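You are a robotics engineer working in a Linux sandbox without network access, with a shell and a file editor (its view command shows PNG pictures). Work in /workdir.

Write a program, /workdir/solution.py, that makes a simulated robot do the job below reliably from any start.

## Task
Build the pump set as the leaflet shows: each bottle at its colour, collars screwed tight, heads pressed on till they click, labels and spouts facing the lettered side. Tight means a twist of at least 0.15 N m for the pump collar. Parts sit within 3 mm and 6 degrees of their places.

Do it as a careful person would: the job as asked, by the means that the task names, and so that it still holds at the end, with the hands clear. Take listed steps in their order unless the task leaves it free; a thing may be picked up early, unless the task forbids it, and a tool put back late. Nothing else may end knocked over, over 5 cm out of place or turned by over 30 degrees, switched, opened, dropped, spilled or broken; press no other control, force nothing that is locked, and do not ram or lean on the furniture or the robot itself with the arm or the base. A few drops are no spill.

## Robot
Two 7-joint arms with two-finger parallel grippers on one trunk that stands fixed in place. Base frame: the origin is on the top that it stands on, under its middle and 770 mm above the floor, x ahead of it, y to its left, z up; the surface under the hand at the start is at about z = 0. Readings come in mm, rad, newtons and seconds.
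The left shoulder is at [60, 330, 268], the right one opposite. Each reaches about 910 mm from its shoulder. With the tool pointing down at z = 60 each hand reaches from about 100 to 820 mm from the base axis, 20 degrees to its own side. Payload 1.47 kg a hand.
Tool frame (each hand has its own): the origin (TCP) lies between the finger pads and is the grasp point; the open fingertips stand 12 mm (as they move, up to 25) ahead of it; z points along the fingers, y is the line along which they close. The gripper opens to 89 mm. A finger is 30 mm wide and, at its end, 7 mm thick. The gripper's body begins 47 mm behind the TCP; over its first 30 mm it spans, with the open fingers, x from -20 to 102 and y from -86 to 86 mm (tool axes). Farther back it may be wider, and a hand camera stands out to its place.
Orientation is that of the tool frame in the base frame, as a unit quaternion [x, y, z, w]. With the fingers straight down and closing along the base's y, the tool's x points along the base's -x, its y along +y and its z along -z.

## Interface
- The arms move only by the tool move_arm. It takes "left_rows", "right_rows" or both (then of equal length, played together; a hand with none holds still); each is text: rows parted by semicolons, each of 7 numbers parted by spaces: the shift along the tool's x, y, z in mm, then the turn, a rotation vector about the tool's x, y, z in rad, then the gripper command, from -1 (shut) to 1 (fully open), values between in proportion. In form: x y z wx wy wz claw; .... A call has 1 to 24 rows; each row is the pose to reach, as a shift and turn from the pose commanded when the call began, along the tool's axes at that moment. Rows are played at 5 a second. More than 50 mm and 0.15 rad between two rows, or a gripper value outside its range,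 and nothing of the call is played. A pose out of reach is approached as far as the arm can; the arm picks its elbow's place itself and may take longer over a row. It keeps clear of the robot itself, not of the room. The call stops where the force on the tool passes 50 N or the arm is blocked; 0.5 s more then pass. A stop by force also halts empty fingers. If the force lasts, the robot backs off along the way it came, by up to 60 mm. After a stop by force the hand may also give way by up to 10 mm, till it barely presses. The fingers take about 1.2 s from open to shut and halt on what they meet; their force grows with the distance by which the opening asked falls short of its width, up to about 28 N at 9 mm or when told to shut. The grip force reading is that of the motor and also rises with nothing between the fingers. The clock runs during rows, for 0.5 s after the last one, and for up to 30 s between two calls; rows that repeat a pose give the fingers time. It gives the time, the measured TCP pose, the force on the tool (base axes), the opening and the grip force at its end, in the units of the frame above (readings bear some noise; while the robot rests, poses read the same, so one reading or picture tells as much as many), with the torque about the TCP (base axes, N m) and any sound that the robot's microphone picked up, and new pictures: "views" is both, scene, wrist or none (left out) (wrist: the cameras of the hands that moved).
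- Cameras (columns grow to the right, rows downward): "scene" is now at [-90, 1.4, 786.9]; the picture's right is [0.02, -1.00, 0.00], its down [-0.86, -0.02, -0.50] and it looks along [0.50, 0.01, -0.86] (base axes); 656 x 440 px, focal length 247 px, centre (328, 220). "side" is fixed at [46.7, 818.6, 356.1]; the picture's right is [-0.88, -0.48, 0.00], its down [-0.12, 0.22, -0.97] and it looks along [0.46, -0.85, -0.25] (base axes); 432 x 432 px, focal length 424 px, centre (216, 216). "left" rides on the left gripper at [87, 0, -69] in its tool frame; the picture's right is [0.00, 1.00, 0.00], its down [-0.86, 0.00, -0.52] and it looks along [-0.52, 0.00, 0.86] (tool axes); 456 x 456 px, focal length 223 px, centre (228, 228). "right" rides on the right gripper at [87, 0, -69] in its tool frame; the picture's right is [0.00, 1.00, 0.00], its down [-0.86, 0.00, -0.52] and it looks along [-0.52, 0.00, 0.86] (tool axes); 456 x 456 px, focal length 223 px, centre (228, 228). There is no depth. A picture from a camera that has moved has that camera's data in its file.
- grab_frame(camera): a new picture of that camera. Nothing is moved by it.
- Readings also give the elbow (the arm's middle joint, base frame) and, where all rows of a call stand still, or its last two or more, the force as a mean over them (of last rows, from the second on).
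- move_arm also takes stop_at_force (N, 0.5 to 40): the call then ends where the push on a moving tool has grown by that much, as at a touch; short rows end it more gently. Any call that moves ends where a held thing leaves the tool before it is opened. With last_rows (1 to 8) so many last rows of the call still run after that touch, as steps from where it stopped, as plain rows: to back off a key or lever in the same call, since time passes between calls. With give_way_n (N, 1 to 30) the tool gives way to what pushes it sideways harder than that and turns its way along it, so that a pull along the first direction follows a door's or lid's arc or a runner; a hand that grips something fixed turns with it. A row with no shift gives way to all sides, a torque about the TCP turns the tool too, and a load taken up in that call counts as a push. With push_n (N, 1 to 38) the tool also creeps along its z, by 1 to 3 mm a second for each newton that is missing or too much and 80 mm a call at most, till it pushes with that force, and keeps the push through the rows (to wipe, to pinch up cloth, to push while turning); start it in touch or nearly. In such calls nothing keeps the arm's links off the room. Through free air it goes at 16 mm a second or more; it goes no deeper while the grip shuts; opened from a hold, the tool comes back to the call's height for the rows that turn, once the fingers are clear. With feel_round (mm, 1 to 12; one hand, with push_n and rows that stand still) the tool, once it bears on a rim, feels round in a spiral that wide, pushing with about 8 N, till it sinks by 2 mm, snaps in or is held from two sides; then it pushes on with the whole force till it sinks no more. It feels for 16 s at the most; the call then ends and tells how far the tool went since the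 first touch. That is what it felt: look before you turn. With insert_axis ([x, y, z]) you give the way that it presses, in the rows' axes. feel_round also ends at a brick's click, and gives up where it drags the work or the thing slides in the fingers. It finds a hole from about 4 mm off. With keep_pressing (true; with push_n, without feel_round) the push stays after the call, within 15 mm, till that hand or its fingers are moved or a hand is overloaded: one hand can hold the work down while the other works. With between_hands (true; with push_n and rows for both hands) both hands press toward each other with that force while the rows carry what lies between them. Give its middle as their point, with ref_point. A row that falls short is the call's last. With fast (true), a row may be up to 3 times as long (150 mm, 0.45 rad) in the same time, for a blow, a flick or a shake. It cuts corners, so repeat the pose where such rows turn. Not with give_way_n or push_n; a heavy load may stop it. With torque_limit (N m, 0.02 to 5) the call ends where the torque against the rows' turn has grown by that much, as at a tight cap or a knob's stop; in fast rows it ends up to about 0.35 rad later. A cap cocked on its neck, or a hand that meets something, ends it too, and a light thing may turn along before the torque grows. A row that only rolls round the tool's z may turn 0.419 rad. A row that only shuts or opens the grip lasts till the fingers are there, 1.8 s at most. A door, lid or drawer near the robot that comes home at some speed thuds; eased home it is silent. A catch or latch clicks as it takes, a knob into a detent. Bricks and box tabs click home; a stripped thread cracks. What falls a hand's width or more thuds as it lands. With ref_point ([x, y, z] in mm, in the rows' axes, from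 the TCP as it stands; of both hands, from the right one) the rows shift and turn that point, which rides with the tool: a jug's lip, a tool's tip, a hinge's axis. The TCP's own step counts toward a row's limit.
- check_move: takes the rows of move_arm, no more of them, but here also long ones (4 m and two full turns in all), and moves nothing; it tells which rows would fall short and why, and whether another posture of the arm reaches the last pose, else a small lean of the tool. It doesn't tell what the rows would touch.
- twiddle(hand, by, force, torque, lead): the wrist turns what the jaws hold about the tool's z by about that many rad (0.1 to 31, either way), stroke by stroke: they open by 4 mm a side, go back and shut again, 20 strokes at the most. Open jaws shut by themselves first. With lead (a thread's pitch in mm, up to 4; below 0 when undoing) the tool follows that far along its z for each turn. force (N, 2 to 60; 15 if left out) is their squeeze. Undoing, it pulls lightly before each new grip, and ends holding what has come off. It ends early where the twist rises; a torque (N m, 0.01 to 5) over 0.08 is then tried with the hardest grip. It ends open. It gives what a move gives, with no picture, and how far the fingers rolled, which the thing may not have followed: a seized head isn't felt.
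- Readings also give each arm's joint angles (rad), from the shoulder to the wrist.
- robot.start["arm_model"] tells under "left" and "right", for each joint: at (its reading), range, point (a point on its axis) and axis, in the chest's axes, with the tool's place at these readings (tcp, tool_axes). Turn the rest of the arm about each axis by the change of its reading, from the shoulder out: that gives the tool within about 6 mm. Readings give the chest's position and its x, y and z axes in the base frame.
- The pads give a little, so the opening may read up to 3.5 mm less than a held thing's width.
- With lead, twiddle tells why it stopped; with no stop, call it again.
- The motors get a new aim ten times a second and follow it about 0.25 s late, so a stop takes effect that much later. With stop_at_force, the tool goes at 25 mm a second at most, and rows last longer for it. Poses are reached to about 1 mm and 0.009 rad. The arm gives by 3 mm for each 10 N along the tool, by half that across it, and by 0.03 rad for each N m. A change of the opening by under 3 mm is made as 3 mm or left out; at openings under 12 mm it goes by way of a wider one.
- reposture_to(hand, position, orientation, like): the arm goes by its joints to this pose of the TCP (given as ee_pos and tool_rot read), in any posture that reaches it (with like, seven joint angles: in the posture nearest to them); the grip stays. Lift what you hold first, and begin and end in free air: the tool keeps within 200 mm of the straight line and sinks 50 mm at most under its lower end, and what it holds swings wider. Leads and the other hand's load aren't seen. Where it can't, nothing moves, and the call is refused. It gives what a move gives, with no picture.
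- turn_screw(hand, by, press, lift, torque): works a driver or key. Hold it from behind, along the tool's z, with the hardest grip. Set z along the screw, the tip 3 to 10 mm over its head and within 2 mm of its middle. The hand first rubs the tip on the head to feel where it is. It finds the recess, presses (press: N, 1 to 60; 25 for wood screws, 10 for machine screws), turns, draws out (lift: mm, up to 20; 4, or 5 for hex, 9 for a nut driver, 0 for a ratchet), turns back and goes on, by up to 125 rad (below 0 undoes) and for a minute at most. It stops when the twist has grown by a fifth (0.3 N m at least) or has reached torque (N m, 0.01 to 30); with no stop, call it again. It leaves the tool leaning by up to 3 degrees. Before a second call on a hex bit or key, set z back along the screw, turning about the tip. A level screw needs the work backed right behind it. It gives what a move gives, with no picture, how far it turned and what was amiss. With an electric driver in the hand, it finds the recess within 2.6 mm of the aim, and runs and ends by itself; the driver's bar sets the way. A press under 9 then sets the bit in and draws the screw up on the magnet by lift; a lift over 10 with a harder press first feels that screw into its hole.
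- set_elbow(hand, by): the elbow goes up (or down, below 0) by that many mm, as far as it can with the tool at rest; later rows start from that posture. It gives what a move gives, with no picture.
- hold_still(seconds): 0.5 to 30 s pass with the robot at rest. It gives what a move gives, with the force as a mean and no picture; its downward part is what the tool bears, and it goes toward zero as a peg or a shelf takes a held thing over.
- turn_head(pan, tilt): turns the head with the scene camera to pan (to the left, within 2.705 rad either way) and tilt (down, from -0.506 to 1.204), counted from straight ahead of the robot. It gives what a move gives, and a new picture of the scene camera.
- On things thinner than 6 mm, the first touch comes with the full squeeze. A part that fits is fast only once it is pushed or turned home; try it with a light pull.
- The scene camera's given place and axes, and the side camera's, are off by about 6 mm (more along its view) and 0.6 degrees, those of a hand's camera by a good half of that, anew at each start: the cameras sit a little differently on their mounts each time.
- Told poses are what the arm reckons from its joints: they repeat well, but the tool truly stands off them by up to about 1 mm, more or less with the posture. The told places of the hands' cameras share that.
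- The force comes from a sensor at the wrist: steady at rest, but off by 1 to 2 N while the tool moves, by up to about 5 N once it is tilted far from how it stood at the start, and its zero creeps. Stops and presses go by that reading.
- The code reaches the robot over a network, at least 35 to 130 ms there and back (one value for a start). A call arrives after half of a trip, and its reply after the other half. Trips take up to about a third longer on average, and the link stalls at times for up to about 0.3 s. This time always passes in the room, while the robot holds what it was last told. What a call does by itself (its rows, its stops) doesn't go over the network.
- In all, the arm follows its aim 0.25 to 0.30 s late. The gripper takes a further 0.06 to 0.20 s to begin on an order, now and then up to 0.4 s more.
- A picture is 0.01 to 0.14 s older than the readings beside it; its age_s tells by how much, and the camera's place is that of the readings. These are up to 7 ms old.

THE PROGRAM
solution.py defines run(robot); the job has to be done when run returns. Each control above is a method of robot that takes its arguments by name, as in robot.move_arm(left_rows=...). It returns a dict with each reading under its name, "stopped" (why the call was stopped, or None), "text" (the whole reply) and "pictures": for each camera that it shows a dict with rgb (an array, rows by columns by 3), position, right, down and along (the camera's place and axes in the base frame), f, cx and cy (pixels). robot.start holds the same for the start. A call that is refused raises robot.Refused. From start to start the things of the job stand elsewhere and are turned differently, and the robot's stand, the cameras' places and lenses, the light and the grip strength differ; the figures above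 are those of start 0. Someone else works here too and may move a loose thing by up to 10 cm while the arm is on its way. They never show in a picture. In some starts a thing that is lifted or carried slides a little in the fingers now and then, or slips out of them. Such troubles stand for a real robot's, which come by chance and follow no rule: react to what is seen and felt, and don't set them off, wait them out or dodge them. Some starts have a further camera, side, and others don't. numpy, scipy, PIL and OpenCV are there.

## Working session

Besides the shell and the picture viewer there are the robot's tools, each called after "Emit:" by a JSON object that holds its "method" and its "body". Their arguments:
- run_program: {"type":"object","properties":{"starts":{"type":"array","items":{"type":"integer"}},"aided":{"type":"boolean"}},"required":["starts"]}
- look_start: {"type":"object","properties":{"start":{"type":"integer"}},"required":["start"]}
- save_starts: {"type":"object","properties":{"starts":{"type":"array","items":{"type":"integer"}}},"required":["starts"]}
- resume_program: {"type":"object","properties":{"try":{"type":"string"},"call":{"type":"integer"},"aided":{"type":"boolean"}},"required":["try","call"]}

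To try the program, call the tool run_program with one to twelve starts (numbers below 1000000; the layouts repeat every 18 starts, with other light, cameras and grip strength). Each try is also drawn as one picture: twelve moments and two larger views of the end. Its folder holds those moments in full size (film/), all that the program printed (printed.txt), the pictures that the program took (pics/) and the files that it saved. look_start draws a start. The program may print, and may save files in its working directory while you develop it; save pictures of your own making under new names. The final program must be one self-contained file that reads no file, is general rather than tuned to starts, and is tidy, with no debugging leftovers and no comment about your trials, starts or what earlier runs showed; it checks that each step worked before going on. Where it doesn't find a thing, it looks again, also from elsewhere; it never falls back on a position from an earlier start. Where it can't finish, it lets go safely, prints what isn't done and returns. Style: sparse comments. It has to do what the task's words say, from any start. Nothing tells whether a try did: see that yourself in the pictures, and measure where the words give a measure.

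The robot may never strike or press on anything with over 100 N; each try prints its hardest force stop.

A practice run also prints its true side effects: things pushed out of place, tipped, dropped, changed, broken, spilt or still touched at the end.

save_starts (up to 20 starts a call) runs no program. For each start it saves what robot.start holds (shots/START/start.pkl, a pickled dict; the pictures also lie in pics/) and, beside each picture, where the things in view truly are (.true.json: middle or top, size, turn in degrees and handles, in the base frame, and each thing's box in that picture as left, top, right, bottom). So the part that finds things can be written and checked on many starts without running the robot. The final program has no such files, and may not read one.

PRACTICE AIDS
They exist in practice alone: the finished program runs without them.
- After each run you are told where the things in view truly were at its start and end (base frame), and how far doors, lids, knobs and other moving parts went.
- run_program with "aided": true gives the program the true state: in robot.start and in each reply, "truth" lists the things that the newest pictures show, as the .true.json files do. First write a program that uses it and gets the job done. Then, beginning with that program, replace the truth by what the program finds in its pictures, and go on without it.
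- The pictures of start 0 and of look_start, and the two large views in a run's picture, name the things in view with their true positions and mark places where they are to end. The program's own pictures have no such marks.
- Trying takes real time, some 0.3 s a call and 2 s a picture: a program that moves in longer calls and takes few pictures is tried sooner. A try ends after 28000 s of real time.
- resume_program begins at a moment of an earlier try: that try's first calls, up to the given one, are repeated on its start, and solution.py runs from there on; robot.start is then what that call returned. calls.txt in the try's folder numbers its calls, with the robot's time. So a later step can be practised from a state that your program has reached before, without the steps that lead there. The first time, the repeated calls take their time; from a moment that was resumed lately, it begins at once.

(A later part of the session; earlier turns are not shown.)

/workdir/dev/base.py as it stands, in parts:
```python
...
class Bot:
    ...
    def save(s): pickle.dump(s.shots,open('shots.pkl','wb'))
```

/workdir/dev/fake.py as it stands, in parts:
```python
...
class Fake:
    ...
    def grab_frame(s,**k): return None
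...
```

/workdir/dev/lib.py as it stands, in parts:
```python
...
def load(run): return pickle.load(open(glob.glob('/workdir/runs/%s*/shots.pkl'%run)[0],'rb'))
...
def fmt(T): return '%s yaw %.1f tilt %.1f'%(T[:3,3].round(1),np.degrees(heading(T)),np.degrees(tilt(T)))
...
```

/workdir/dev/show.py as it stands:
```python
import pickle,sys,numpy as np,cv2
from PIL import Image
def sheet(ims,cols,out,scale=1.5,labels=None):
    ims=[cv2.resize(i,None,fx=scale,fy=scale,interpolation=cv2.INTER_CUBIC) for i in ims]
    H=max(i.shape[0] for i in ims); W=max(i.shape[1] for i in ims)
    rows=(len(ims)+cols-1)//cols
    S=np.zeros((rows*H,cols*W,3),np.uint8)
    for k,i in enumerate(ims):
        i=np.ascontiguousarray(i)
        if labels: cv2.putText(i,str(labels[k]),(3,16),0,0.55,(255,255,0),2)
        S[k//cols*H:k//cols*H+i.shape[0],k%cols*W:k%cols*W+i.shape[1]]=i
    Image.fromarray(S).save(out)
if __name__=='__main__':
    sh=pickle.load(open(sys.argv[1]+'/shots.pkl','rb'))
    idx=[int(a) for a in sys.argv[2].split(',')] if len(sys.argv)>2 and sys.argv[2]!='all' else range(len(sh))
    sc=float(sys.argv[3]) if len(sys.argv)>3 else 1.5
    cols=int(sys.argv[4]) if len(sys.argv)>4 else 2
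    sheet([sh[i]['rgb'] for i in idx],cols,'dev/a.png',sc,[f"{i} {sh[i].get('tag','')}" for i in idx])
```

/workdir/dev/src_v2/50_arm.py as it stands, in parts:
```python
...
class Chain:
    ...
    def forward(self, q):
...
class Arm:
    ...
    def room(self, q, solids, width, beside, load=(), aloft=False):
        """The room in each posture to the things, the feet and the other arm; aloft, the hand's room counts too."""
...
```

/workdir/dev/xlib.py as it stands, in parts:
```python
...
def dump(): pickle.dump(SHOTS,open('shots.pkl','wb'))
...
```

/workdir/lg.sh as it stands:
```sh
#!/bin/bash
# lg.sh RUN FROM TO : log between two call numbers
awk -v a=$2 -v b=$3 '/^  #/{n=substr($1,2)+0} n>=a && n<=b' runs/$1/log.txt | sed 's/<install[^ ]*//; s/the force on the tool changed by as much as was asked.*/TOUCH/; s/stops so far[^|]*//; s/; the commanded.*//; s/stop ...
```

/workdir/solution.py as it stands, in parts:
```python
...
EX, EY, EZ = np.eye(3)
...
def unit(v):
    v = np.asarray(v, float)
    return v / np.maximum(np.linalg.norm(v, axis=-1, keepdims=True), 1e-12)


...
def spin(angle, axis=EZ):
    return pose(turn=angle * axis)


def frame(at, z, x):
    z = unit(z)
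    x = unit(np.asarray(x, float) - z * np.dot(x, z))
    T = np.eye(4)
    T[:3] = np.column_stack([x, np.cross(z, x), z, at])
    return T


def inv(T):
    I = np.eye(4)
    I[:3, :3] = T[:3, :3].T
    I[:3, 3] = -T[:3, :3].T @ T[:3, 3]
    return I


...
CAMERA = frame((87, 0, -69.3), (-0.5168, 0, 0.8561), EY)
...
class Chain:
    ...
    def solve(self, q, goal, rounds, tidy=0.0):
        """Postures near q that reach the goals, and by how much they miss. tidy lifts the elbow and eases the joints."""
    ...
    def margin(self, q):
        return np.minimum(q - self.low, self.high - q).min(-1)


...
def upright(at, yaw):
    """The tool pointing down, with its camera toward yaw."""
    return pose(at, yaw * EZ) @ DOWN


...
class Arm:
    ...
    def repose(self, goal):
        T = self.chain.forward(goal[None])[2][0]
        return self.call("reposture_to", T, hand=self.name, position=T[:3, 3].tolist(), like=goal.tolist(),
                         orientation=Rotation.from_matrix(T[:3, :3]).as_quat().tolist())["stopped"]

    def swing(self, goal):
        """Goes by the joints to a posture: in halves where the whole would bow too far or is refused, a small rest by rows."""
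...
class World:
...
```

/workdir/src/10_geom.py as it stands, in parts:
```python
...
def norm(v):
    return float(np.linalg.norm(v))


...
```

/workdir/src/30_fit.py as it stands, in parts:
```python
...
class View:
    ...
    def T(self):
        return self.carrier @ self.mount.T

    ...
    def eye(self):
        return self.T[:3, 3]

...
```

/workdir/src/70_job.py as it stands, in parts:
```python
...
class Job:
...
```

```bash
cd /workdir/dev; cat > r2.py <<'EOF'
from fake import *
r=Fake(); j=Job(r); L,R=j.arms
solids=j.world.solids()
for q in ([0.6,0.5,-1.15,1.7,-1.2,-0.7,-0.1],[0.6,0.3,-0.9,1.8,-1.1,-0.5,-0.2],[1.31,-0.56,-1.38,2.08,0.12,1.31,-0.1]):
    q=np.array([q]); P,_,T=R.chain.forward(q); print(P[0,[3,4,6]].round(),T[0,:3,3].round(),T[0,:3,2].round(2),T[0,:3,0].round(2), R.room(q,solids,88.8,L.rest,aloft=True))
EOF
python3 r2.py; head -c 2500 ../runs/028_start67/printed.txt
```

```text
[[ 219. -280.  515.]
 [ 515. -463.  475.]
 [ 604. -381.  455.]] [ 747. -369.  410.] [ 0.95  0.08 -0.3 ] [-0.07  1.    0.03] [27.71283967]
[[ 180. -297.  538.]
 [ 507. -407.  471.]
 [ 599. -325.  475.]] [ 743. -306.  437.] [ 0.96  0.12 -0.25] [-0.08  0.98  0.18] [36.64216854]
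[[  72. -485.  522.]
 [ 419. -467.  471.]
 [ 484. -407.  386.]] [ 469. -315.  269.] [-0.1   0.62 -0.78] [ 0.99  0.08 -0.07] [-53.23821721]
0.3/0.0 0.7/0.9 0.7/1.1 0.4/0.4 0.7/1.2 0.3/0.1 0.4/0.7 0.5/0.3 0.7/1.3 0.8/1.0 OFF 0.17 [ 1.5 -0.5 -1.3  1.6 -1.3  1.1 -1.6] [ 2.  -0.  -0.9  2.1 -1.2  0.7 -2.7] [ 1.8 -0.  -0.7  2.1 -1.2  0.7 -2.7] bow 126 
0.2/0.1 OFF 0.10 [ 1.9  0.  -0.6  1.9 -1.2  1.  -2.9] [ 2.  -0.2 -0.8  1.9 -1.2  0.8 -2.7] [ 1.9 -0.2 -0.8  1.9 -1.2  0.7 -2.7] bow 7 
0.3/0.4 0.3/0.6 0.4/1.9 0.8/1.4 OFF 0.13 [ 1.7 -0.1 -0.9  1.9 -1.1  0.9 -2.4] [ 2.1  0.1 -1.2  1.9 -1.6  0.5 -2.9] [ 2.   0.1 -1.1  1.9 -1.6  0.6 -2.9] bow 19 
1.3/0.0 0.9/0.4 OFF 0.13 [ 2.9 -0.5 -1.7  2.1 -2.8  1.4 -2.3] [ 2.9 -0.2 -2.3  1.9 -2.6  1.  -2. ] [ 2.7 -0.2 -2.2  1.9 -2.7  1.  -2.1] bow 47 
0.4/0.6 1.7/0.2 1.9/0.7 OFF 0.12 [ 1.8  0.5 -0.9  1.3  0.2  0.7 -1.8] [ 2.6 -0.1 -1.8  1.8  1.3  1.4 -2.9] [ 2.5 -0.2 -1.7  1.8  1.2  1.3 -2.8] bow 24 
1.2/3.0 REFUSED [ 1.2  0.2 -1.3  1.1 -0.   2.3  0.2] [ 0.7  1.  -1.3  0.2  1.5  1.2  1.5] bow 62
OFF 0.15 [ 1.2  0.2 -1.3  1.1 -0.   2.3  0.2] [ 2.9 -0.2 -2.2  1.7  1.1  1.8 -0.2] [ 2.7 -0.2 -2.1  1.7  1.   1.8 -0.2] bow 32 
REFUSED [ 2.7 -0.2 -2.1  1.7  1.   1.8 -0.2] [ 1.7  0.4 -1.5  2.3  2.5  2.  -1.6] bow 103
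0.6/1.2 REFUSED [ 2.3 -0.7 -1.8  2.   0.5  2.4  1.1] [ 2.4 -0.3 -1.7  1.7  0.3  2.9  1.7] bow 12
1.5/0.4 0.5/0.6 0.5/0.5 0.4/0.4 0.8/1.0 0.7/1.4 0.4/0.1 1.0/0.5 OFF 0.31 [ 0.6  0.5 -1.2  1.7 -1.2 -0.7 -0.1] [ 0.9  0.3 -0.8  1.9 -1.  -0.7  0.1] [ 0.6  0.5 -1.1  1.7 -1.2 -0.7 -0.1] bow 28 stopped (right hand): the force on the tool passed its limit
OFF 1.18 [ 0.6  0.5 -1.1  1.7 -1.2 -0.7 -0.1] [ 0.5  1.  -0.7  1.1  0.1 -1.4  1. ] [ 0.6  0.3 -0.9  1.8 -1.1 -0.5 -0.2] bow 81 stopped (right hand): the force on the tool passed its limit
1.5/0.0 0.3/0.3 1.0/0.1 OFF 0.14 [-1.  -0.3  0.5  1.8 -2.4 -1.4 -0. ] [-1.1 -0.1  0.8  2.  -2.2 -1.5  0.4] [-1.  -0.1  0.7  2.  -2.2 -1.4  0.5] bow 10 
OFF 0.17 [-1.  -0.1  0.7  2.  -2.2 -1.4  0.5] [-0.8  0.   0.5  2.1 -1.8 -1.5  0. ] [-0.9  0.   0.7  2.1 -1.8 -1.4  0. ] bow 6 
OFF 0.22 [-0.9  0.   0.7  2.1 -1.8 -1.4  0. ] [-0.7 -0.   0.4  2.2 -1.4 -1.3 -0. ] [-0.9 -0.   0.6  2.2 -1.4 -1.3  0. ] bow 8 
1.4/2.3 0.3/0.2 0.4/0.3 1.0/1.0 0.6/0.7 0.5/0.7 0.9/1.2 0.5/0.5 0.3/0.4 0.3/0.1 0.8/0.4 0.1/0.1 0.5/0.0 0.4/0.3 1.8/1.1 OFF 0.11 [ 0.   0.4  1.1  1.9  0.7  0.3 -2.9] [ 0.   0.2  0.9  1.9  1.2 -0.2 -2.7] [ 0.1  0.2  0.9  1.9  1.1 -0.2 -2.6] bow 21 
OFF 0.16 [ 0.1  0.2  0.9  1.9  1.1 -0.2 -2.6] [-0.1  0.1  0.6  2.1  1.1 -0.1 -2.9] [-0.3  0.1  0.8  2.1  1.1 -0.1 -2.8] bow 13 
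0.5/0.0 0.3/0.4 1.4/0.4 OFF 3.20 [-1.4  0.   1.8  2.4  1.  -1.1 -2
```

```bash
cd /workdir/dev; ls ../runs/027_start67/film; python3 - <<'EOF'
from PIL import Image
import glob
fs=sorted(glob.glob('/workdir/runs/027_start67/film/*.png'))
ims=[Image.open(f) for f in fs]; print(ims[0].size)
w,h=ims[0].size
S=Image.new('RGB',(w*2,h*2))
for k,i in enumerate((0,5,6,7)): S.paste(ims[i],((k%2)*w,(k//2)*h))
S.save('/tmp/a.png')
EOF
```

```text
00_0s.png
01_8s.png
02_14s.png
03_25s.png
04_31s.png
05_37s.png
06_43s.png
07_48s.png
08_54s.png
09_66s.png
10_73s.png
11_76s.png
(640, 400)
```

View /tmp/a.png

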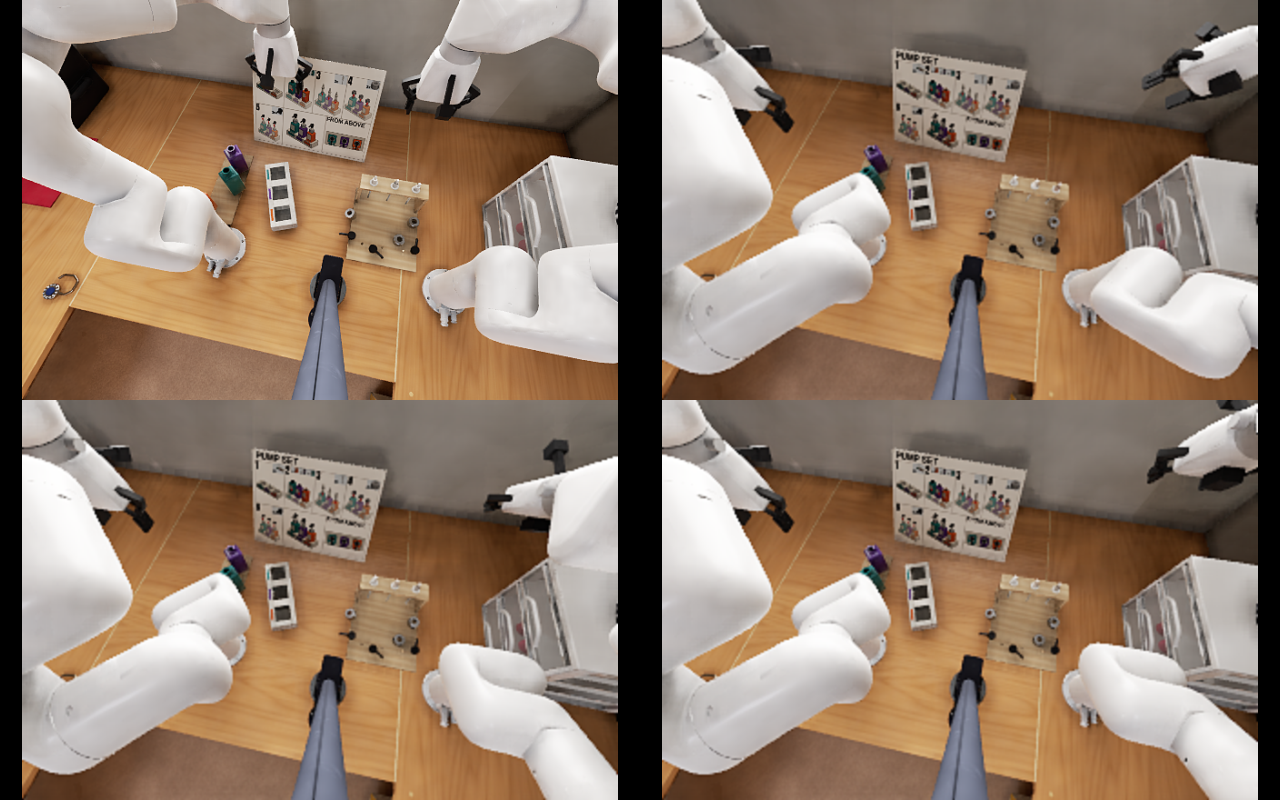

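```bash
cd /workdir; cat src/*.py > solution.py; cat >> solution.py <<'EOF'

def run(robot):
    import pickle
    np.set_printoptions(suppress=True, linewidth=200, precision=1)
    state = dict(robot.start)
    R = Arm(robot, 'right', state); L = Arm(robot, 'left', state); R.other = L; L.other = R
    L.repose(L.rest)
    out = []
    solids = World().solids()
    R.repose(np.array([-0.7, -0.3, 0, 2.0, 0, 1.3, 0]) * (R.chain.axes[0, 2] * -1, 1, 1, 1, 1, 1, 1))
    for at in ((420, -50, 480), (300, -100, 560), (520, -150, 400)):
        cam = frame(at, unit(np.array((220, -700, 560)) - at), -EX)
        cam = frame(at, cam[:3, 2], np.cross(cam[:3, 2], EZ))
        T = cam @ inv(CAMERA)
        seeds = np.array([(a, -0.3, 0, 2.2, j5, j6, j7) for a in (-1, 0, 1) for j7 in (-2, 0, 2) for j5, j6 in ((0, 1.2), (1.4, 1), (-1.4, 1))], float)
        q, miss = L.chain.solve(seeds, np.array([T] * len(seeds)), 60, tidy=0.5)
        k = np.argmin(miss + np.abs(q - L.q).max(1) - L.chain.margin(q) * 2); print(q[k], miss[k])
        try:
            L.swing(q[k]); out.append(robot.grab_frame(camera='left')['pictures']['left'])
        except Exception as e: print(e)
    out.append(robot.turn_head(pan=-1.3, tilt=0.3)['pictures']['scene'])
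    pickle.dump(out, open('o.pkl', 'wb'))
EOF
```

```text
(no output)
```

Emit:
{"method": "resume_program", "body": {"try": "024_start67", "call": 1}}

```text
start 67: the program ran to its end; ended at 18 s after 17 calls; force stops 2, the hardest at 62 N; side effects: none; picture: runs/029_start67/film.png
truly, at the start (base frame, mm): pump caddy middle [260.0, 206.0, 20.0], turned -159.0 degrees; teal pump bottle middle [262.0, 363.0, 64.0], turned 141.0 degrees; dip tube pump middle [312.0, -79.0, 81.0], turned -90.0 degrees; purple pump bottle middle [342.0, 378.0, 64.0], turned -137.0 degrees; dip tube pump middle [312.0, -141.0, 81.0], turned -90.0 degrees; orange pump bottle middle [166.0, 426.0, 64.0], turned -99.0 degrees; dip tube pump middle [312.0, -203.0, 81.0], turned -90.0 degrees; pump collar middle [239.0, -31.0, 16.0], turned -142.0 degrees; pump head middle [166.0, -30.0, 19.0], turned -180.0 degrees; pump collar middle [182.0, -188.0, 18.0], turned -179.0 degrees; pump head middle [130.0, -123.0, 19.0], turned -33.0 degrees; pump collar middle [250.0, -229.0, 18.0], turned 148.0 degrees; pump head middle [172.0, -238.0, 19.0], turned 81.0 degrees; leaflet middle [560.0, 155.0, 133.0], turned -92.0 degrees; pump parts rack middle [222.0, -141.0, 56.0], turned -90.0 degrees; bottle board middle [264.0, 392.0, 4.0], turned -87.0 degrees
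truly, at the end (base frame, mm): pump caddy middle [260.0, 206.0, 20.0], turned -159.0 degrees; teal pump bottle middle [262.0, 363.0, 64.0], turned 141.0 degrees; dip tube pump middle [312.0, -79.0, 81.0], turned -90.0 degrees; purple pump bottle middle [342.0, 378.0, 64.0], turned -137.0 degrees; dip tube pump middle [312.0, -141.0, 81.0], turned -90.0 degrees; orange pump bottle middle [166.0, 426.0, 64.0], turned -99.0 degrees; dip tube pump middle [312.0, -203.0, 81.0], turned -90.0 degrees; pump collar middle [239.0, -31.0, 16.0], turned -142.0 degrees; pump head middle [166.0, -30.0, 19.0], turned -180.0 degrees; pump collar middle [182.0, -188.0, 18.0], turned -179.0 degrees; pump head middle [130.0, -123.0, 19.0], turned -33.0 degrees; pump collar middle [250.0, -229.0, 18.0], turned 148.0 degrees; pump head middle [172.0, -238.0, 19.0], turned 81.0 degrees; pump parts rack middle [222.0, -141.0, 56.0], turned -90.0 degrees; leaflet middle [560.0, 155.0, 133.0], turned -92.0 degrees
[ 0.6  0.3 -0.   2.1  2.3  1.8 -2.4] 1.7498957915596003e-11
the left arm can't go its way
[ 0.8 -0.1  0.1  2.2  2.5  1.3 -2.5] 2.1569917368391605e-12
the left arm can't go its way
[ 0.7  0.9 -0.   1.3  2.3  1.9 -2.2] 1.212953368657819e-09
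the left arm met something on its way
```

```bash
cd /workdir; cat src/*.py > solution.py; cat >> solution.py <<'EOF'

def run(robot):
    import pickle
    state = dict(robot.start)
    R = Arm(robot, 'right', state); L = Arm(robot, 'left', state); R.other = L; L.other = R
    L.repose(L.rest)
    out = []
    def go(T):
        seeds = np.array([(a, -0.3, 0, 2.2, j5, j6, j7) for a in (-1, 0, 1) for j7 in (-2, 0, 2) for j5, j6 in ((0, 1.2), (1.4, 1), (-1.4, 1))], float)
        q, miss = R.chain.solve(seeds, np.array([T] * len(seeds)), 60, tidy=0.5)
        k = np.argmin(miss + np.abs(q - R.q).max(1) - R.chain.margin(q) * 2 + abs(q[:, 2])); print(q[k].round(1), miss[k].round(), R.room(q[k][None], World().solids(), 88, L.q, aloft=True))
        R.swing(q[k])
    for at, p in (((450, -100, 400), 0), ((450, -200, 450), 0.8), ((520, -330, 430), 0.8), ((480, -100, 520), 0.8)):
        try:
            go(upright(at, 1.2) @ spin(-p, EY)); out.append(robot.grab_frame(camera='right')['pictures']['right'])
        except Exception as e: print(e)
    out.append(robot.turn_head(pan=-1.3, tilt=0.3)['pictures']['scene'])
    pickle.dump(out, open('o.pkl', 'wb'))
EOF
```

```text
(no output)
```

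Emit:
{"method": "resume_program", "body": {"try": "024_start67", "call": 1}}

```text
start 67: the program ran to its end; ended at 15 s after 10 calls; force stops 0; side effects: none; picture: runs/030_start67/film.png
truly, at the start (base frame, mm): pump caddy middle [260.0, 206.0, 20.0], turned -159.0 degrees; teal pump bottle middle [262.0, 363.0, 64.0], turned 141.0 degrees; dip tube pump middle [312.0, -79.0, 81.0], turned -90.0 degrees; purple pump bottle middle [342.0, 378.0, 64.0], turned -137.0 degrees; dip tube pump middle [312.0, -141.0, 81.0], turned -90.0 degrees; orange pump bottle middle [166.0, 426.0, 64.0], turned -99.0 degrees; dip tube pump middle [312.0, -203.0, 81.0], turned -90.0 degrees; pump collar middle [239.0, -31.0, 16.0], turned -142.0 degrees; pump head middle [166.0, -30.0, 19.0], turned -180.0 degrees; pump collar middle [182.0, -188.0, 18.0], turned -179.0 degrees; pump head middle [130.0, -123.0, 19.0], turned -33.0 degrees; pump collar middle [250.0, -229.0, 18.0], turned 148.0 degrees; pump head middle [172.0, -238.0, 19.0], turned 81.0 degrees; leaflet middle [560.0, 155.0, 133.0], turned -92.0 degrees; pump parts rack middle [222.0, -141.0, 56.0], turned -90.0 degrees; bottle board middle [264.0, 392.0, 4.0], turned -87.0 degrees
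truly, at the end (base frame, mm): pump caddy middle [260.0, 206.0, 20.0], turned -159.0 degrees; teal pump bottle middle [262.0, 363.0, 64.0], turned 141.0 degrees; dip tube pump middle [312.0, -79.0, 81.0], turned -90.0 degrees; purple pump bottle middle [342.0, 378.0, 64.0], turned -137.0 degrees; dip tube pump middle [312.0, -141.0, 81.0], turned -90.0 degrees; orange pump bottle middle [166.0, 426.0, 64.0], turned -99.0 degrees; dip tube pump middle [312.0, -203.0, 81.0], turned -90.0 degrees; pump collar middle [239.0, -31.0, 16.0], turned -142.0 degrees; pump head middle [166.0, -30.0, 19.0], turned -180.0 degrees; pump collar middle [182.0, -188.0, 18.0], turned -179.0 degrees; pump head middle [130.0, -123.0, 19.0], turned -33.0 degrees; pump collar middle [250.0, -229.0, 18.0], turned 148.0 degrees; pump head middle [172.0, -238.0, 19.0], turned 81.0 degrees; bottle board middle [264.0, 392.0, 4.0], turned -87.0 degrees
[ 0.5 -0.1  0.   1.6  0.   1.6 -0.7] 0.0 [50.85708956]
[ 0.6  0.4 -0.   1.  -0.6  2.4 -0.9] 0.0 [51.09224758]
[ 0.4  0.3 -0.   1.2 -0.7  2.1 -1.1] 0.0 [31.1550297]
[ 1.   0.9 -1.2  0.5 -0.   2.5 -1.4] 85.0 [60.]
```

```bash
cd /workdir/dev; python3 - <<'EOF'
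import pickle,glob,cv2,numpy as np
o=pickle.load(open(sorted(glob.glob('/workdir/runs/03*/o.pkl'))[-1],'rb'))
S=np.zeros((912,456*3,3),'u1')
for k,p in enumerate(o[:-1]): S[(k//3)*456:(k//3+1)*456,(k%3)*456:(k%3+1)*456]=p['rgb']
S[456:896,456:456+656]=o[-1]['rgb']
cv2.imwrite('/tmp/a.png',S[...,::-1])
for p in o: print(np.round(p['position']),np.round(p['along'],2))
EOF
```

```text
[482. -20. 470.] [-0.19 -0.48 -0.86]
[489. -99. 437.] [-0.35 -0.91 -0.23]
[ 560. -229.  418.] [-0.36 -0.9  -0.23]
[479. -43. 446.] [-0.31 -0.93 -0.18]
[-134.  -95.  852.] [ 0.25 -0.92 -0.3 ]
```

View /tmp/a.png

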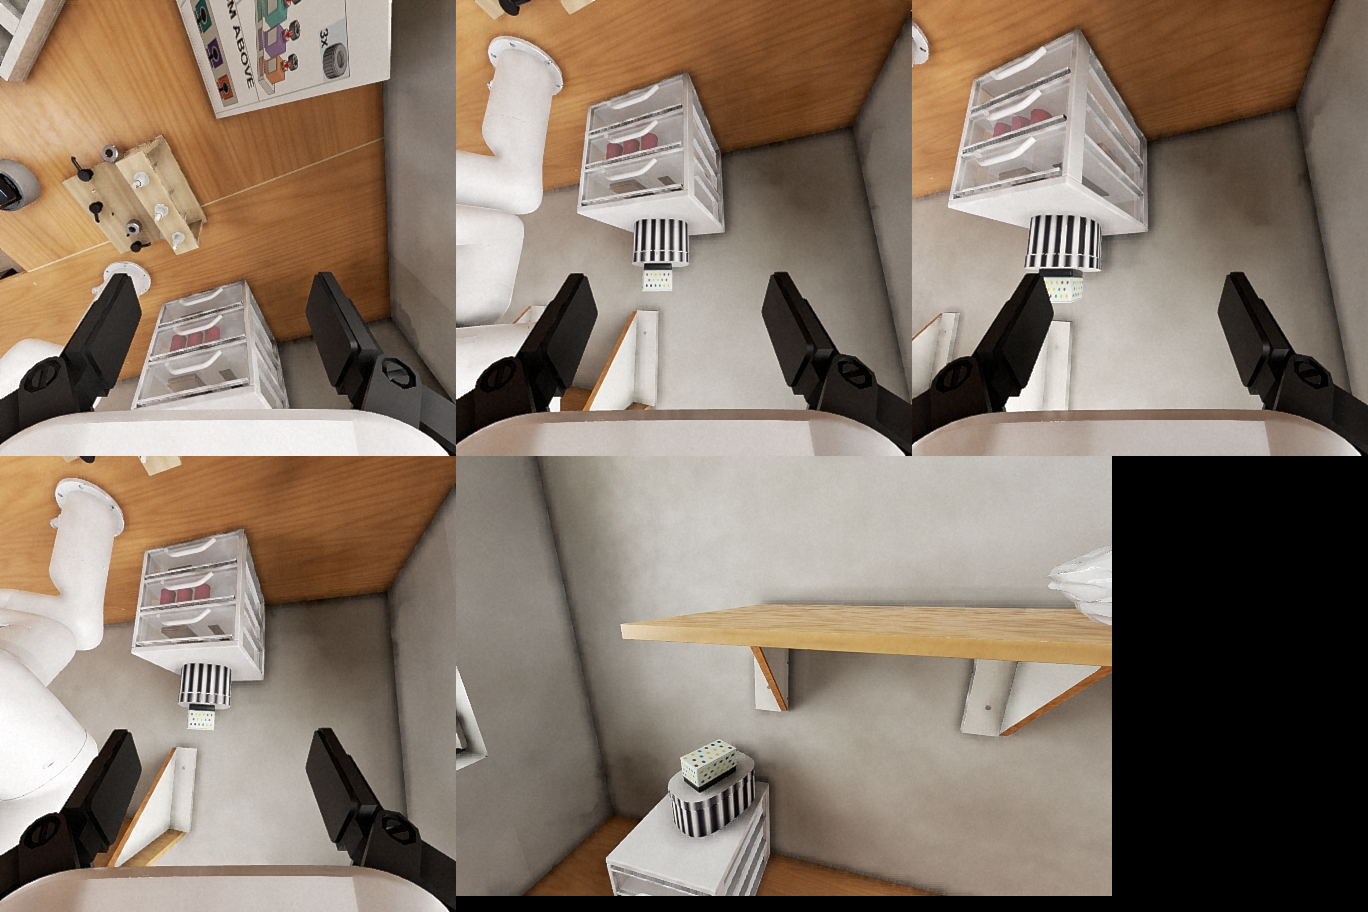

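```bash
cd /workdir/dev; python3 - <<'EOF'
import pickle,glob,numpy as np
o=pickle.load(open(sorted(glob.glob('/workdir/runs/03*/o.pkl'))[-1],'rb'))
def ray(k,u,v):
    p=o[k]; d=np.array(p['along'])+(u-p['cx'])/p['f']*np.array(p['right'])+(v-p['cy'])/p['f']*np.array(p['down']); return np.array(p['position']),d/np.linalg.norm(d)
def tri(*obs):
    A=np.zeros((3,3));b=np.zeros(3)
    for x in obs:
        e,d=ray(*x); M=np.eye(3)-np.outer(d,d); A+=M;b+=M@e
    return np.linalg.solve(A,b).round()
def hit(x,axis,val):
    e,d=ray(*x); return (e+d*(val-e[axis])/d[axis]).round()
B=tri((1,181,310),(3,174,291),(4,329,254)); print('bracket foot',B, tri((1,202,311),(3,196,292),(2,159,322),(4,300,253)))
top=hit((4,296,191),0,B[0]); print('bracket top',top)
print('2nd foot',hit((4,544,279),1,B[1])); x2=hit((4,544,279),1,B[1])[0]; print(hit((4,654,212),0,x2))
print('dotted top',tri((1,187,290),(3,187,272),(4,238,317)), 'shelf back',hit((4,312,147),1,B[1]), 'front', hit((4,166,168),2,hit((4,312,147),1,B[1])[2]),hit((4,166,182),2,top[2]))
print('corner',tri((1,397,127),(2,385,106),(3,387,137)))
print('drawer front top',tri((1,121,213),(3,132,197),(2,36,207)),tri((1,231,195),(3,238,183),(2,155,194)))
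EOF
```

```text
bracket foot [  51. -779.  534.] [ 136. -776.  530.]
bracket top [  51. -552.  755.]
2nd foot [-459. -779.  534.]
[-459. -560.  752.]
dotted top [ 206. -561.  457.] shelf back [  96. -779.  820.] front [  94. -321.  820.] [ 350. -569.  755.]
corner [ 741. -792.    7.]
drawer front top [  94. -458.  289.] [ 355. -462.  284.]
```

```bash
cd /workdir/dev; python3 - <<'EOF'
from lib import *
S=load('024_start60'); SN=pickle.load(open('/workdir/runs/024_start60/snaps.pkl','rb')); sn=SN[max(SN)]
print(fmt(sn['rack']), [(n,fmt(T)) for n,T,_ in sn['parts']])
idx=[i for i,s in enumerate(S) if s['cam']=='right' and s['call']>330 and 'circle' in s['tag']]
print(idx)
sheet([S[i]['rgb'] for i in idx[:6]],3,'/tmp/a.png',1)
for i in idx[:6]: print(np.round(S[i]['position']))
EOF
cd ..; ./lg.sh 024_start60 255 285 170 | grep -v "shot"
```

```text
[ 314.2 -310.3   -0.8] yaw -88.8 tilt 0.1 [('collar', '[ 371.7 -352.1    7.1] yaw 0.9 tilt 0.0'), ('head', '[ 218.4 -383.9    6.2] yaw 31.5 tilt 0.0'), ('head', '[ 214.7 -309.8    6.1] yaw 45.4 tilt 0.0'), ('head', '[ 206.4 -203.8    6.5] yaw 14.3 tilt 0.0')]
[87, 88, 89]
[ 369. -276.  172.]
[ 411. -159.  171.]
[ 293. -121.  171.]
  #255 [427.7] r mv grip<take<pick<fetch p[404.5, -309.0, 141.3] w13.9 F[0, 0, 0]  
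  #256 [428.9] r mv pick<fetch p[404.2, -308.9, 161.5] w14.3 F[0, 0, 0]  
  #257 [430.4] r mv travel<go<insert p[403.9, -309.6, 325.6] w13.9 F[0, 0, 0]  
  #258 [432.3] r repo swing<travel<go<insert p[341.2, 7.3, 326.1] w13.9 F[0, 0, 0]  
    first 0.78 best 0.85 n 80 of 61
 load pump slid [-0.1  0.1 -0. ] [0. 0. 0.] [341.5   7.3 265.7] err [ 0.5  0.3 -0.3] yaw -35.2/-36.0 tilt 0.3/0.0
 caddy [340.9   7.4  19.3] err [-0.1  0.4 -0.7] yaw -65.6/-65.0 tilt 0.0/0.0
 on_seat purple bottle 1 sup 0.81 n 64 off [-0.   0.4  0. ] [341.2   7.6  67.4] err [-0.8  0.6 -0.6] yaw -65.6/-66.0 tilt 0.0/0.0
  #260 [434.6] r mv reach<insert p[341.4, 7.0, 258.3] w13.9 F[0, 0, 0]  
    first 0.81 best 0.91 n 80 of 3
 load pump slid [-0.1  0.1 -0. ] [ 0.2 -0.   0. ] [341.7   7.1 197.9] err [ 0.7  0.1 -0.1] yaw -35.4/-36.0 tilt 0.4/0.0
 caddy [341.2   7.4  19.3] err [ 0.2  0.4 -0.7] yaw -65.5/-65.0 tilt 0.0/0.0
 on_seat purple bottle 1 sup 0.88 n 65 off [-0.2  0.1 -0. ] [341.2   7.6  67.4] err [-0.8  0.6 -0.6] yaw -65.7/-66.0 tilt 0.0/0.0
  #262 [435.6] r mv reach<insert p[341.5, 7.0, 259.5] w13.9 F[0, 0, 0]  
  #263 [440.9] r mv lower<insert p[342.2, 7.7, 153.3] w13.9 F[0, 0, 1] {'stop': 4} stopped in row 22 (right hand): TOUCH
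  #264 [442.1] r mv grip<let_go<insert p[341.3, 7.1, 153.3] w30.1 F[0, 0, 0]  
  #265 [443.8] r mv let_go<insert p[341.3, 7.2, 198.2] w30.1 F[0, 0, 0]  
 caddy [341.2   7.4  19.2] err [ 0.2  0.4 -0.8] yaw -65.5/-65.0 tilt 0.1/0.0
 on_seat pump 1 sup 0.98 n 52 off [-0.1  0.1  0.6] [341.2   7.5  93.2] err [-0.8 -0.5  0.2] yaw -65.7/-36.0 tilt 0.1/0.0
== call 266 t 444 cpu 69 install ['pump', 2]
 examined pump [ 405.5 -370.5  111.4] yaw -88.8 tilt 0.1
 plan pump ('right', np.float64(0.1), 'to put it in its place', 'lean 0', array([-0.12, -0.45, -0.  ,  2.19,  0.  ,  1.4 , -2.1 ]))
  #267 [445.4] r mv travel<go<pick<fetch p[339.7, 6.7, 225.5] w30.1 F[0, 0, 0]  
  #268 [448.1] r repo swing<travel<go<pick<fetch p[405.6, -369.6, 325.7] w30.1 F[0, 0, 0]  
 track pump [ 405.5 -370.2   80.7] err [-0.5  0.8 -0.3] yaw -88.8/-89.0 tilt 0.1/0.0
  #270 [450.5] r mv reach<pick<fetch p[405.3, -370.3, 185.9] w30.1 F[0, 0, 0]  
 track pump [ 405.8 -370.8   80.7] err [-0.2  0.2 -0.3] yaw -88.8/-89.0 tilt 0.0/0.0
  #272 [451.6] r mv take<pick<fetch p[405.5, -370.9, 169.2] w30.1 F[0, 0, 0]  
  #273 [453.3] r mv take<pick<fetch p[406.0, -370.7, 140.9] w30.1 F[0, 0, 0] {'stop': 6} 
  #274 [454.7] r mv grip<take<pick<fetch p[406.0, -370.7, 140.8] w14.3 F[0, 0, 0]  
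  #275 [456.0] r mv pick<fetch p[406.1, -370.5, 161.2] w14.3 F[0, 0, 0]  
  #276 [457.5] r mv travel<go<insert p[406.1, -370.9, 324.6] w14.3 F[0, 0, 0]  
  #277 [461.2] r repo swing<travel<go<insert p[371.5, -60.1, 325.3] w14.3 F[0, 0, 0]  
    first 0.88 best 0.97 n 78 of 4
 load pump slid [0.  0.1 0. ] [ 0.1 -0.2 -0. ] [371.6 -60.1 265. ] err [-0.4 -0.1 -1. ] yaw 174.7/174.0 tilt 0.0/0.0
 caddy [341.4   7.5  19.2] err [ 0.4  0.5 -0.8] yaw -65.7/-65.0 tilt 0.1/0.0
 on_seat orange bottle 2 sup 0.77 n 65 off [-0.3  0.2 -0. ] [372.  -59.5  67.3] err [-0.  -0.5 -0.7] yaw -65.7/-65.0 tilt 0.1/0.0
  #279 [462.6] r mv reach<insert p[372.1, -59.4, 258.9] w14.3 F[0, 0, 0]  
    first 0.77 best 0.96 n 78 of 3
 load pump slid [0.1 0.1 0.1] [ 0.1 -0.2 -0. ] [372.1 -59.4 198.6] err [-0.9 -0.4 -0.4] yaw 174.3/174.0 tilt 0.0/0.0
 caddy [341.    7.2  19.2] err [ 0.   0.2 -0.8] yaw -65.5/-65.0 tilt 0.1/0.0
 on_seat orange bottle 2 sup 0.70 n 66 off [-0.3  0.2 -0. ] [371.7 -59.8  67.3] err [-0.3 -0.8 -0.7] yaw -65.7/-65.0 tilt 0.1/0.0
  #281 [463.6] r mv reach<insert p[372.2, -59.5, 259.2] w14.3 F[0, 0, 0]  
  #282 [468.9] r mv lower<insert p[372.2, -59.6, 153.1] w14.3 F[0, -1, 1] {'stop': 4} stopped in row 22 (right hand): TOUCH
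  #283 [470.1] r mv grip<let_go<insert p[372.2, -59.6, 153.0] w30.1 F[0, 0, 0]  
  #284 [471.7] r mv let_go<insert p[371.8, -59.8, 197.8] w30.1 F[0, 0, 0]  
 caddy [340.8   7.2  19.2] err [-0.2  0.2 -0.8] yaw -65.5/-65.0 tilt 0.1/0.0
 on_seat pump 2 sup 0.98 n 48 off [-0.3  0.5 -1.2] [371.7 -59.8  91.4] err [-1.3 -0.8 -1.6] yaw -65.1/174.0 tilt 0.0/0.0
== call 285 t 472 cpu 70 install ['collar', 0]
 examined collar [ 290.  -299.9    7.5] yaw 2.0 tilt 0.0
 plan collar ('right', np.float64(1.7), 'to put it in its place', 'lean 0', array([ 1.5 , -0.66, -0.9 ,  2.38,  2.61, -1.25,  0.08]))
```

View /tmp/a.png

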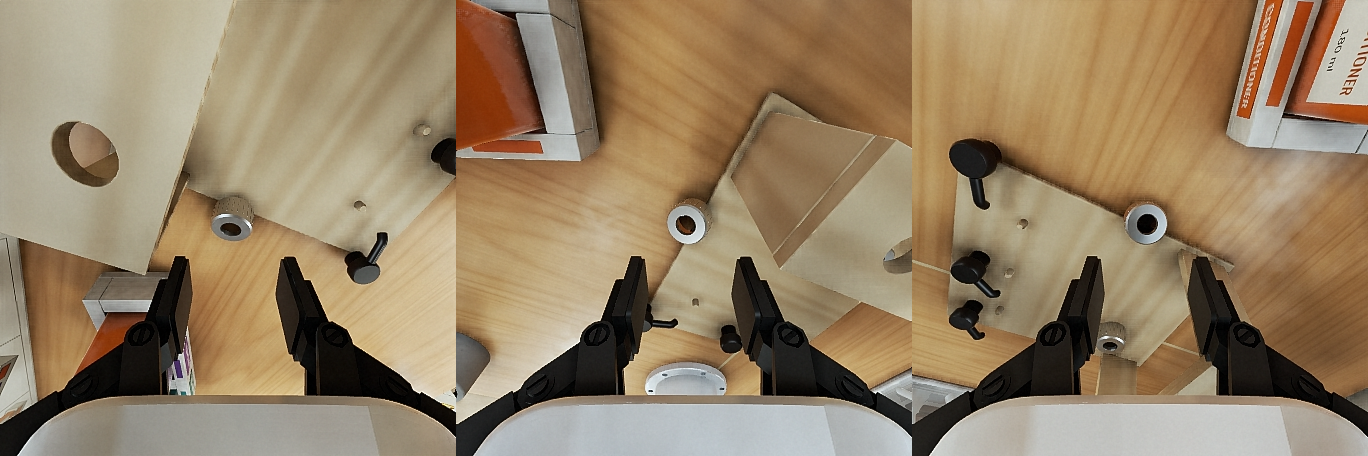

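```bash
cd /workdir; awk '/^  #/{n=$1} /^!!|^\*\*/{print n,$0}' runs/024_start69/log.txt | cut -c1-120; ./lg.sh 024_start69 352 392 170 | grep -v "shot"
```

```text
#54 ** injected label
#148 !! Setback ("the teal bottle's label faces another way",) check_labels
#189 ** injected drop of pump [ 456. -139.  163.]
#199 !! Surprise ('the pump has turned in the fingers',) check_load<insert<install
#238 ** injected caddy
#240 ** injected drop of pump [356. 138. 326.]
#243 !! Surprise ('the caddy has moved',) track_caddy<aim<insert<install
#244 !! Surprise ('the pump slipped from the fingers',) swing<swing<travel<park<go<peek<survey
#410 !! Setback ('the collar lies awkwardly',) install
#488 !! Surprise ('the collar slipped from the fingers',) swing<travel<go<insert<install
#518 !! Surprise ("the collar isn't where it was seen",) examine<fetch<install
#545 !! Surprise ("the collar isn't where it was seen",) examine<fetch<install
#584 !! Surprise ('no collar is within reach',) fetch<install
#611 !! Surprise ("the collar isn't where it was seen",) examine<fetch<install
#650 !! Surprise ('no collar is within reach',) fetch<install
#677 !! Surprise ("the collar isn't where it was seen",) examine<fetch<install
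#704 !! Surprise ("the collar isn't where it was seen",) examine<fetch<install
#731 !! Surprise ("the collar isn't where it was seen",) examine<fetch<install
#758 !! Surprise ("the collar isn't where it was seen",) examine<fetch<install
  #352 [558.5] r mv grip<let_go<insert p[282.9, 46.3, 153.3] w30.4 F[0, 0, 0]  
  #353 [560.1] r mv let_go<insert p[281.9, 47.0, 198.3] w30.4 F[0, 0, 0]  
 caddy [350.1  77.1  20.3] err [1.1 0.1 0.3] yaw -154.4/-154.0 tilt 0.0/0.0
 on_seat pump 2 sup 0.84 n 57 off [-0.2 -0.3  0.1] [283.4  45.5  93.7] err [1.4 0.5 0.7] yaw -154.4/158.0 tilt 0.0/0.0
== call 354 t 560 cpu 91 install ['collar', 0]
 examined collar [ 355.8 -120.2    8.2] yaw 2.6 tilt 0.0
 plan collar ('right', np.float64(0.1), 'to put it in its place', 'lean 0', array([ 0.62, -0.36, -0.  ,  2.4 , -0.  ,  1.11, -0.21]))
  #355 [562.0] r mv travel<go<pick<fetch p[281.8, 46.3, 226.3] w30.4 F[0, 0, 0]  
  #356 [563.6] r repo swing<travel<go<pick<fetch p[355.6, -121.0, 229.2] w30.4 F[0, 0, 0]  
 track collar [ 355.6 -120.2   18.2] err [ 0.6 -0.2  0.2] yaw 2.6/165.0 tilt 0.0/0.0
  #358 [565.0] r mv reach<pick<fetch p[356.2, -120.2, 82.9] w45.1 F[0, 0, 0]  
 track collar [ 355.9 -120.7   18.3] err [ 0.9 -0.7  0.3] yaw 2.9/165.0 tilt 0.0/0.0
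  #360 [566.1] r mv take<pick<fetch p[356.0, -120.1, 65.4] w45.1 F[0, 0, 0]  
  #361 [567.8] r mv take<pick<fetch p[356.0, -120.7, 37.5] w45.1 F[0, 0, 0] {'stop': 6} 
  #362 [569.2] r mv grip<take<pick<fetch p[355.9, -120.8, 37.6] w33.9 F[0, 0, 0]  
  #363 [570.4] r mv pick<fetch p[355.9, -120.9, 57.6] w33.9 F[0, 0, 0]  
  #364 [571.9] r mv travel<go<insert p[355.4, -121.1, 228.6] w33.9 F[0, 1, 0]  
  #365 [574.9] r repo swing<travel<go<insert p[417.2, 109.5, 229.7] w33.9 F[0, 0, 0]  
    first 0.74 best 0.95 n 176 of 4
 load collar slid [-0.1 -0.2 -0.1] [ 0.2 -0.1  0. ] [416.9 109.6 210.3] err [ 0.9 -0.4  0.3] yaw -94.4/67.0 tilt 0.2/0.0
 caddy [351.   77.5  20.3] err [2.  0.5 0.3] yaw -154.4/-154.0 tilt 0.0/0.0
 on_seat pump 0 sup 0.66 n 47 off [-0.3  0.4 -0. ] [418.2 109.3  93.7] err [ 1.2 -0.7  0.7] yaw -154.4/176.0 tilt 0.0/0.0
  #367 [576.0] r mv reach<insert p[418.5, 109.6, 198.3] w33.9 F[0, 0, 0]  
    first 0.66 best 0.94 n 176 of 3
 load collar slid [-0.1 -0.2 -0.1] [ 0.1 -0.1  0. ] [418.2 109.7 178.9] err [ 1.2 -0.3 -0.1] yaw -94.3/67.0 tilt 0.2/0.0
 caddy [350.9  77.4  20.3] err [1.9 0.4 0.3] yaw -154.4/-154.0 tilt 0.0/0.0
 on_seat pump 0 sup 0.55 n 33 off [-0.3  0.4 -0. ] [418.1 109.1  93.6] err [ 1.1 -0.9  0.6] yaw -154.4/176.0 tilt 0.0/0.0
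  #369 [577.0] r mv reach<insert p[418.3, 109.5, 198.7] w33.9 F[0, 0, 0]  
  #370 [580.2] r mv lower<insert p[418.6, 109.3, 145.3] w33.9 F[0, 0, 1] {'stop': 4} stopped in row 12 (right hand): TOUCH
  #371 [581.4] r mv grip<let_go<insert p[418.6, 109.3, 145.3] w45.1 F[0, 0, 0]  
  #372 [583.0] r mv let_go<insert p[418.3, 109.0, 190.4] w45.1 F[0, 0, 0]  
 caddy [350.8  77.6  20.3] err [1.8 0.6 0.3] yaw -154.4/-154.0 tilt 0.0/0.0
 on_seat collar 0 sup 0.66 n 125 off [ 0.   0.5 -0.6] [417.7 109.1 125.7] err [ 0.7  0.1 -0.3] yaw -153.6/67.0 tilt 0.0/0.0
== call 373 t 583 cpu 92 tighten [0]
  #374 [584.2] r mv travel<park<go<regrip<tighten p[418.3, 108.0, 226.3] w45.1 F[0, 0, 0]  
  #375 [586.4] r repo swing<swing<travel<park<go<regrip< p[449.1, -312.9, 354.3] w45.1 F[0, 0, 0]  
  #376 [588.6] r repo swing<swing<travel<park<go<regrip< p[199.8, -474.4, 370.0] w45.1 F[0, 0, 0]  
  #377 [591.4] l repo swing<travel<go<regrip<tighten p[417.4, 109.5, 225.3] w26.4 F[0, 0, 0]  
 caddy [348.8  77.2  20.3] err [-0.2  0.2  0.3] yaw -154.3/-154.0 tilt 0.0/0.0
  #379 [592.8] l mv reach<regrip<tighten p[415.2, 109.5, 190.5] w44.5 F[-1, 0, 1]  
 caddy [348.4  77.2  20.2] err [-0.6  0.2  0.2] yaw -154.3/-154.0 tilt 0.0/0.0
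 on_seat collar 0 sup 0.79 n 117 off [-1.2  0.6 -0.5] [416.4 109.3 125.8] err [-0.6  0.3 -0.2] yaw -155.4/67.0 tilt 0.0/0.0
  #381 [594.0] l mv take<regrip<tighten p[416.1, 109.6, 172.8] w44.5 F[0, 0, 0]  
  #382 [595.7] l mv take<regrip<tighten p[416.4, 109.2, 144.6] w44.5 F[0, 0, 0] {'stop': 6} 
  #383 [597.1] l mv grip<take<regrip<tighten p[416.4, 109.2, 144.7] w33.3 F[0, 0, 0]  
  #384 [600.5] l mv roll<tighten p[417.0, 109.5, 143.1] w33.3 F[-1, 0, 3] {'push_n': 4, 'torque_limit': 0.18} 
  #385 [601.5] l mv grip<tighten p[416.7, 109.6, 141.5] w45.1 F[0, 0, 0]  
  #386 [604.7] l mv roll<tighten p[415.9, 109.0, 141.8] w45.1 F[0, 0, 0]  
  #387 [605.9] l mv grip<tighten p[416.8, 108.9, 141.7] w32.8 F[-1, 0, 1]  
  #388 [610.6] l mv roll<tighten p[416.6, 109.1, 139.3] w32.8 F[1, 0, 3] {'push_n': 4, 'torque_limit': 0.18} 
  #389 [611.8] l mv grip<tighten p[416.1, 109.1, 137.8] w45.1 F[0, 0, 0]  
  #390 [615.0] l mv roll<tighten p[416.4, 109.3, 138.0] w45.1 F[0, 0, 0]  
  #391 [616.4] l mv grip<tighten p[416.4, 109.1, 138.2] w33.3 F[0, 0, 1]  
  #392 [620.5] l mv roll<tighten p[416.2, 109.4, 135.9] w33.3 F[0, 0, 0] {'push_n': 4, 'torque_limit': 0.18} stopped in row 18 (left hand): the torque grew by the amount 
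```

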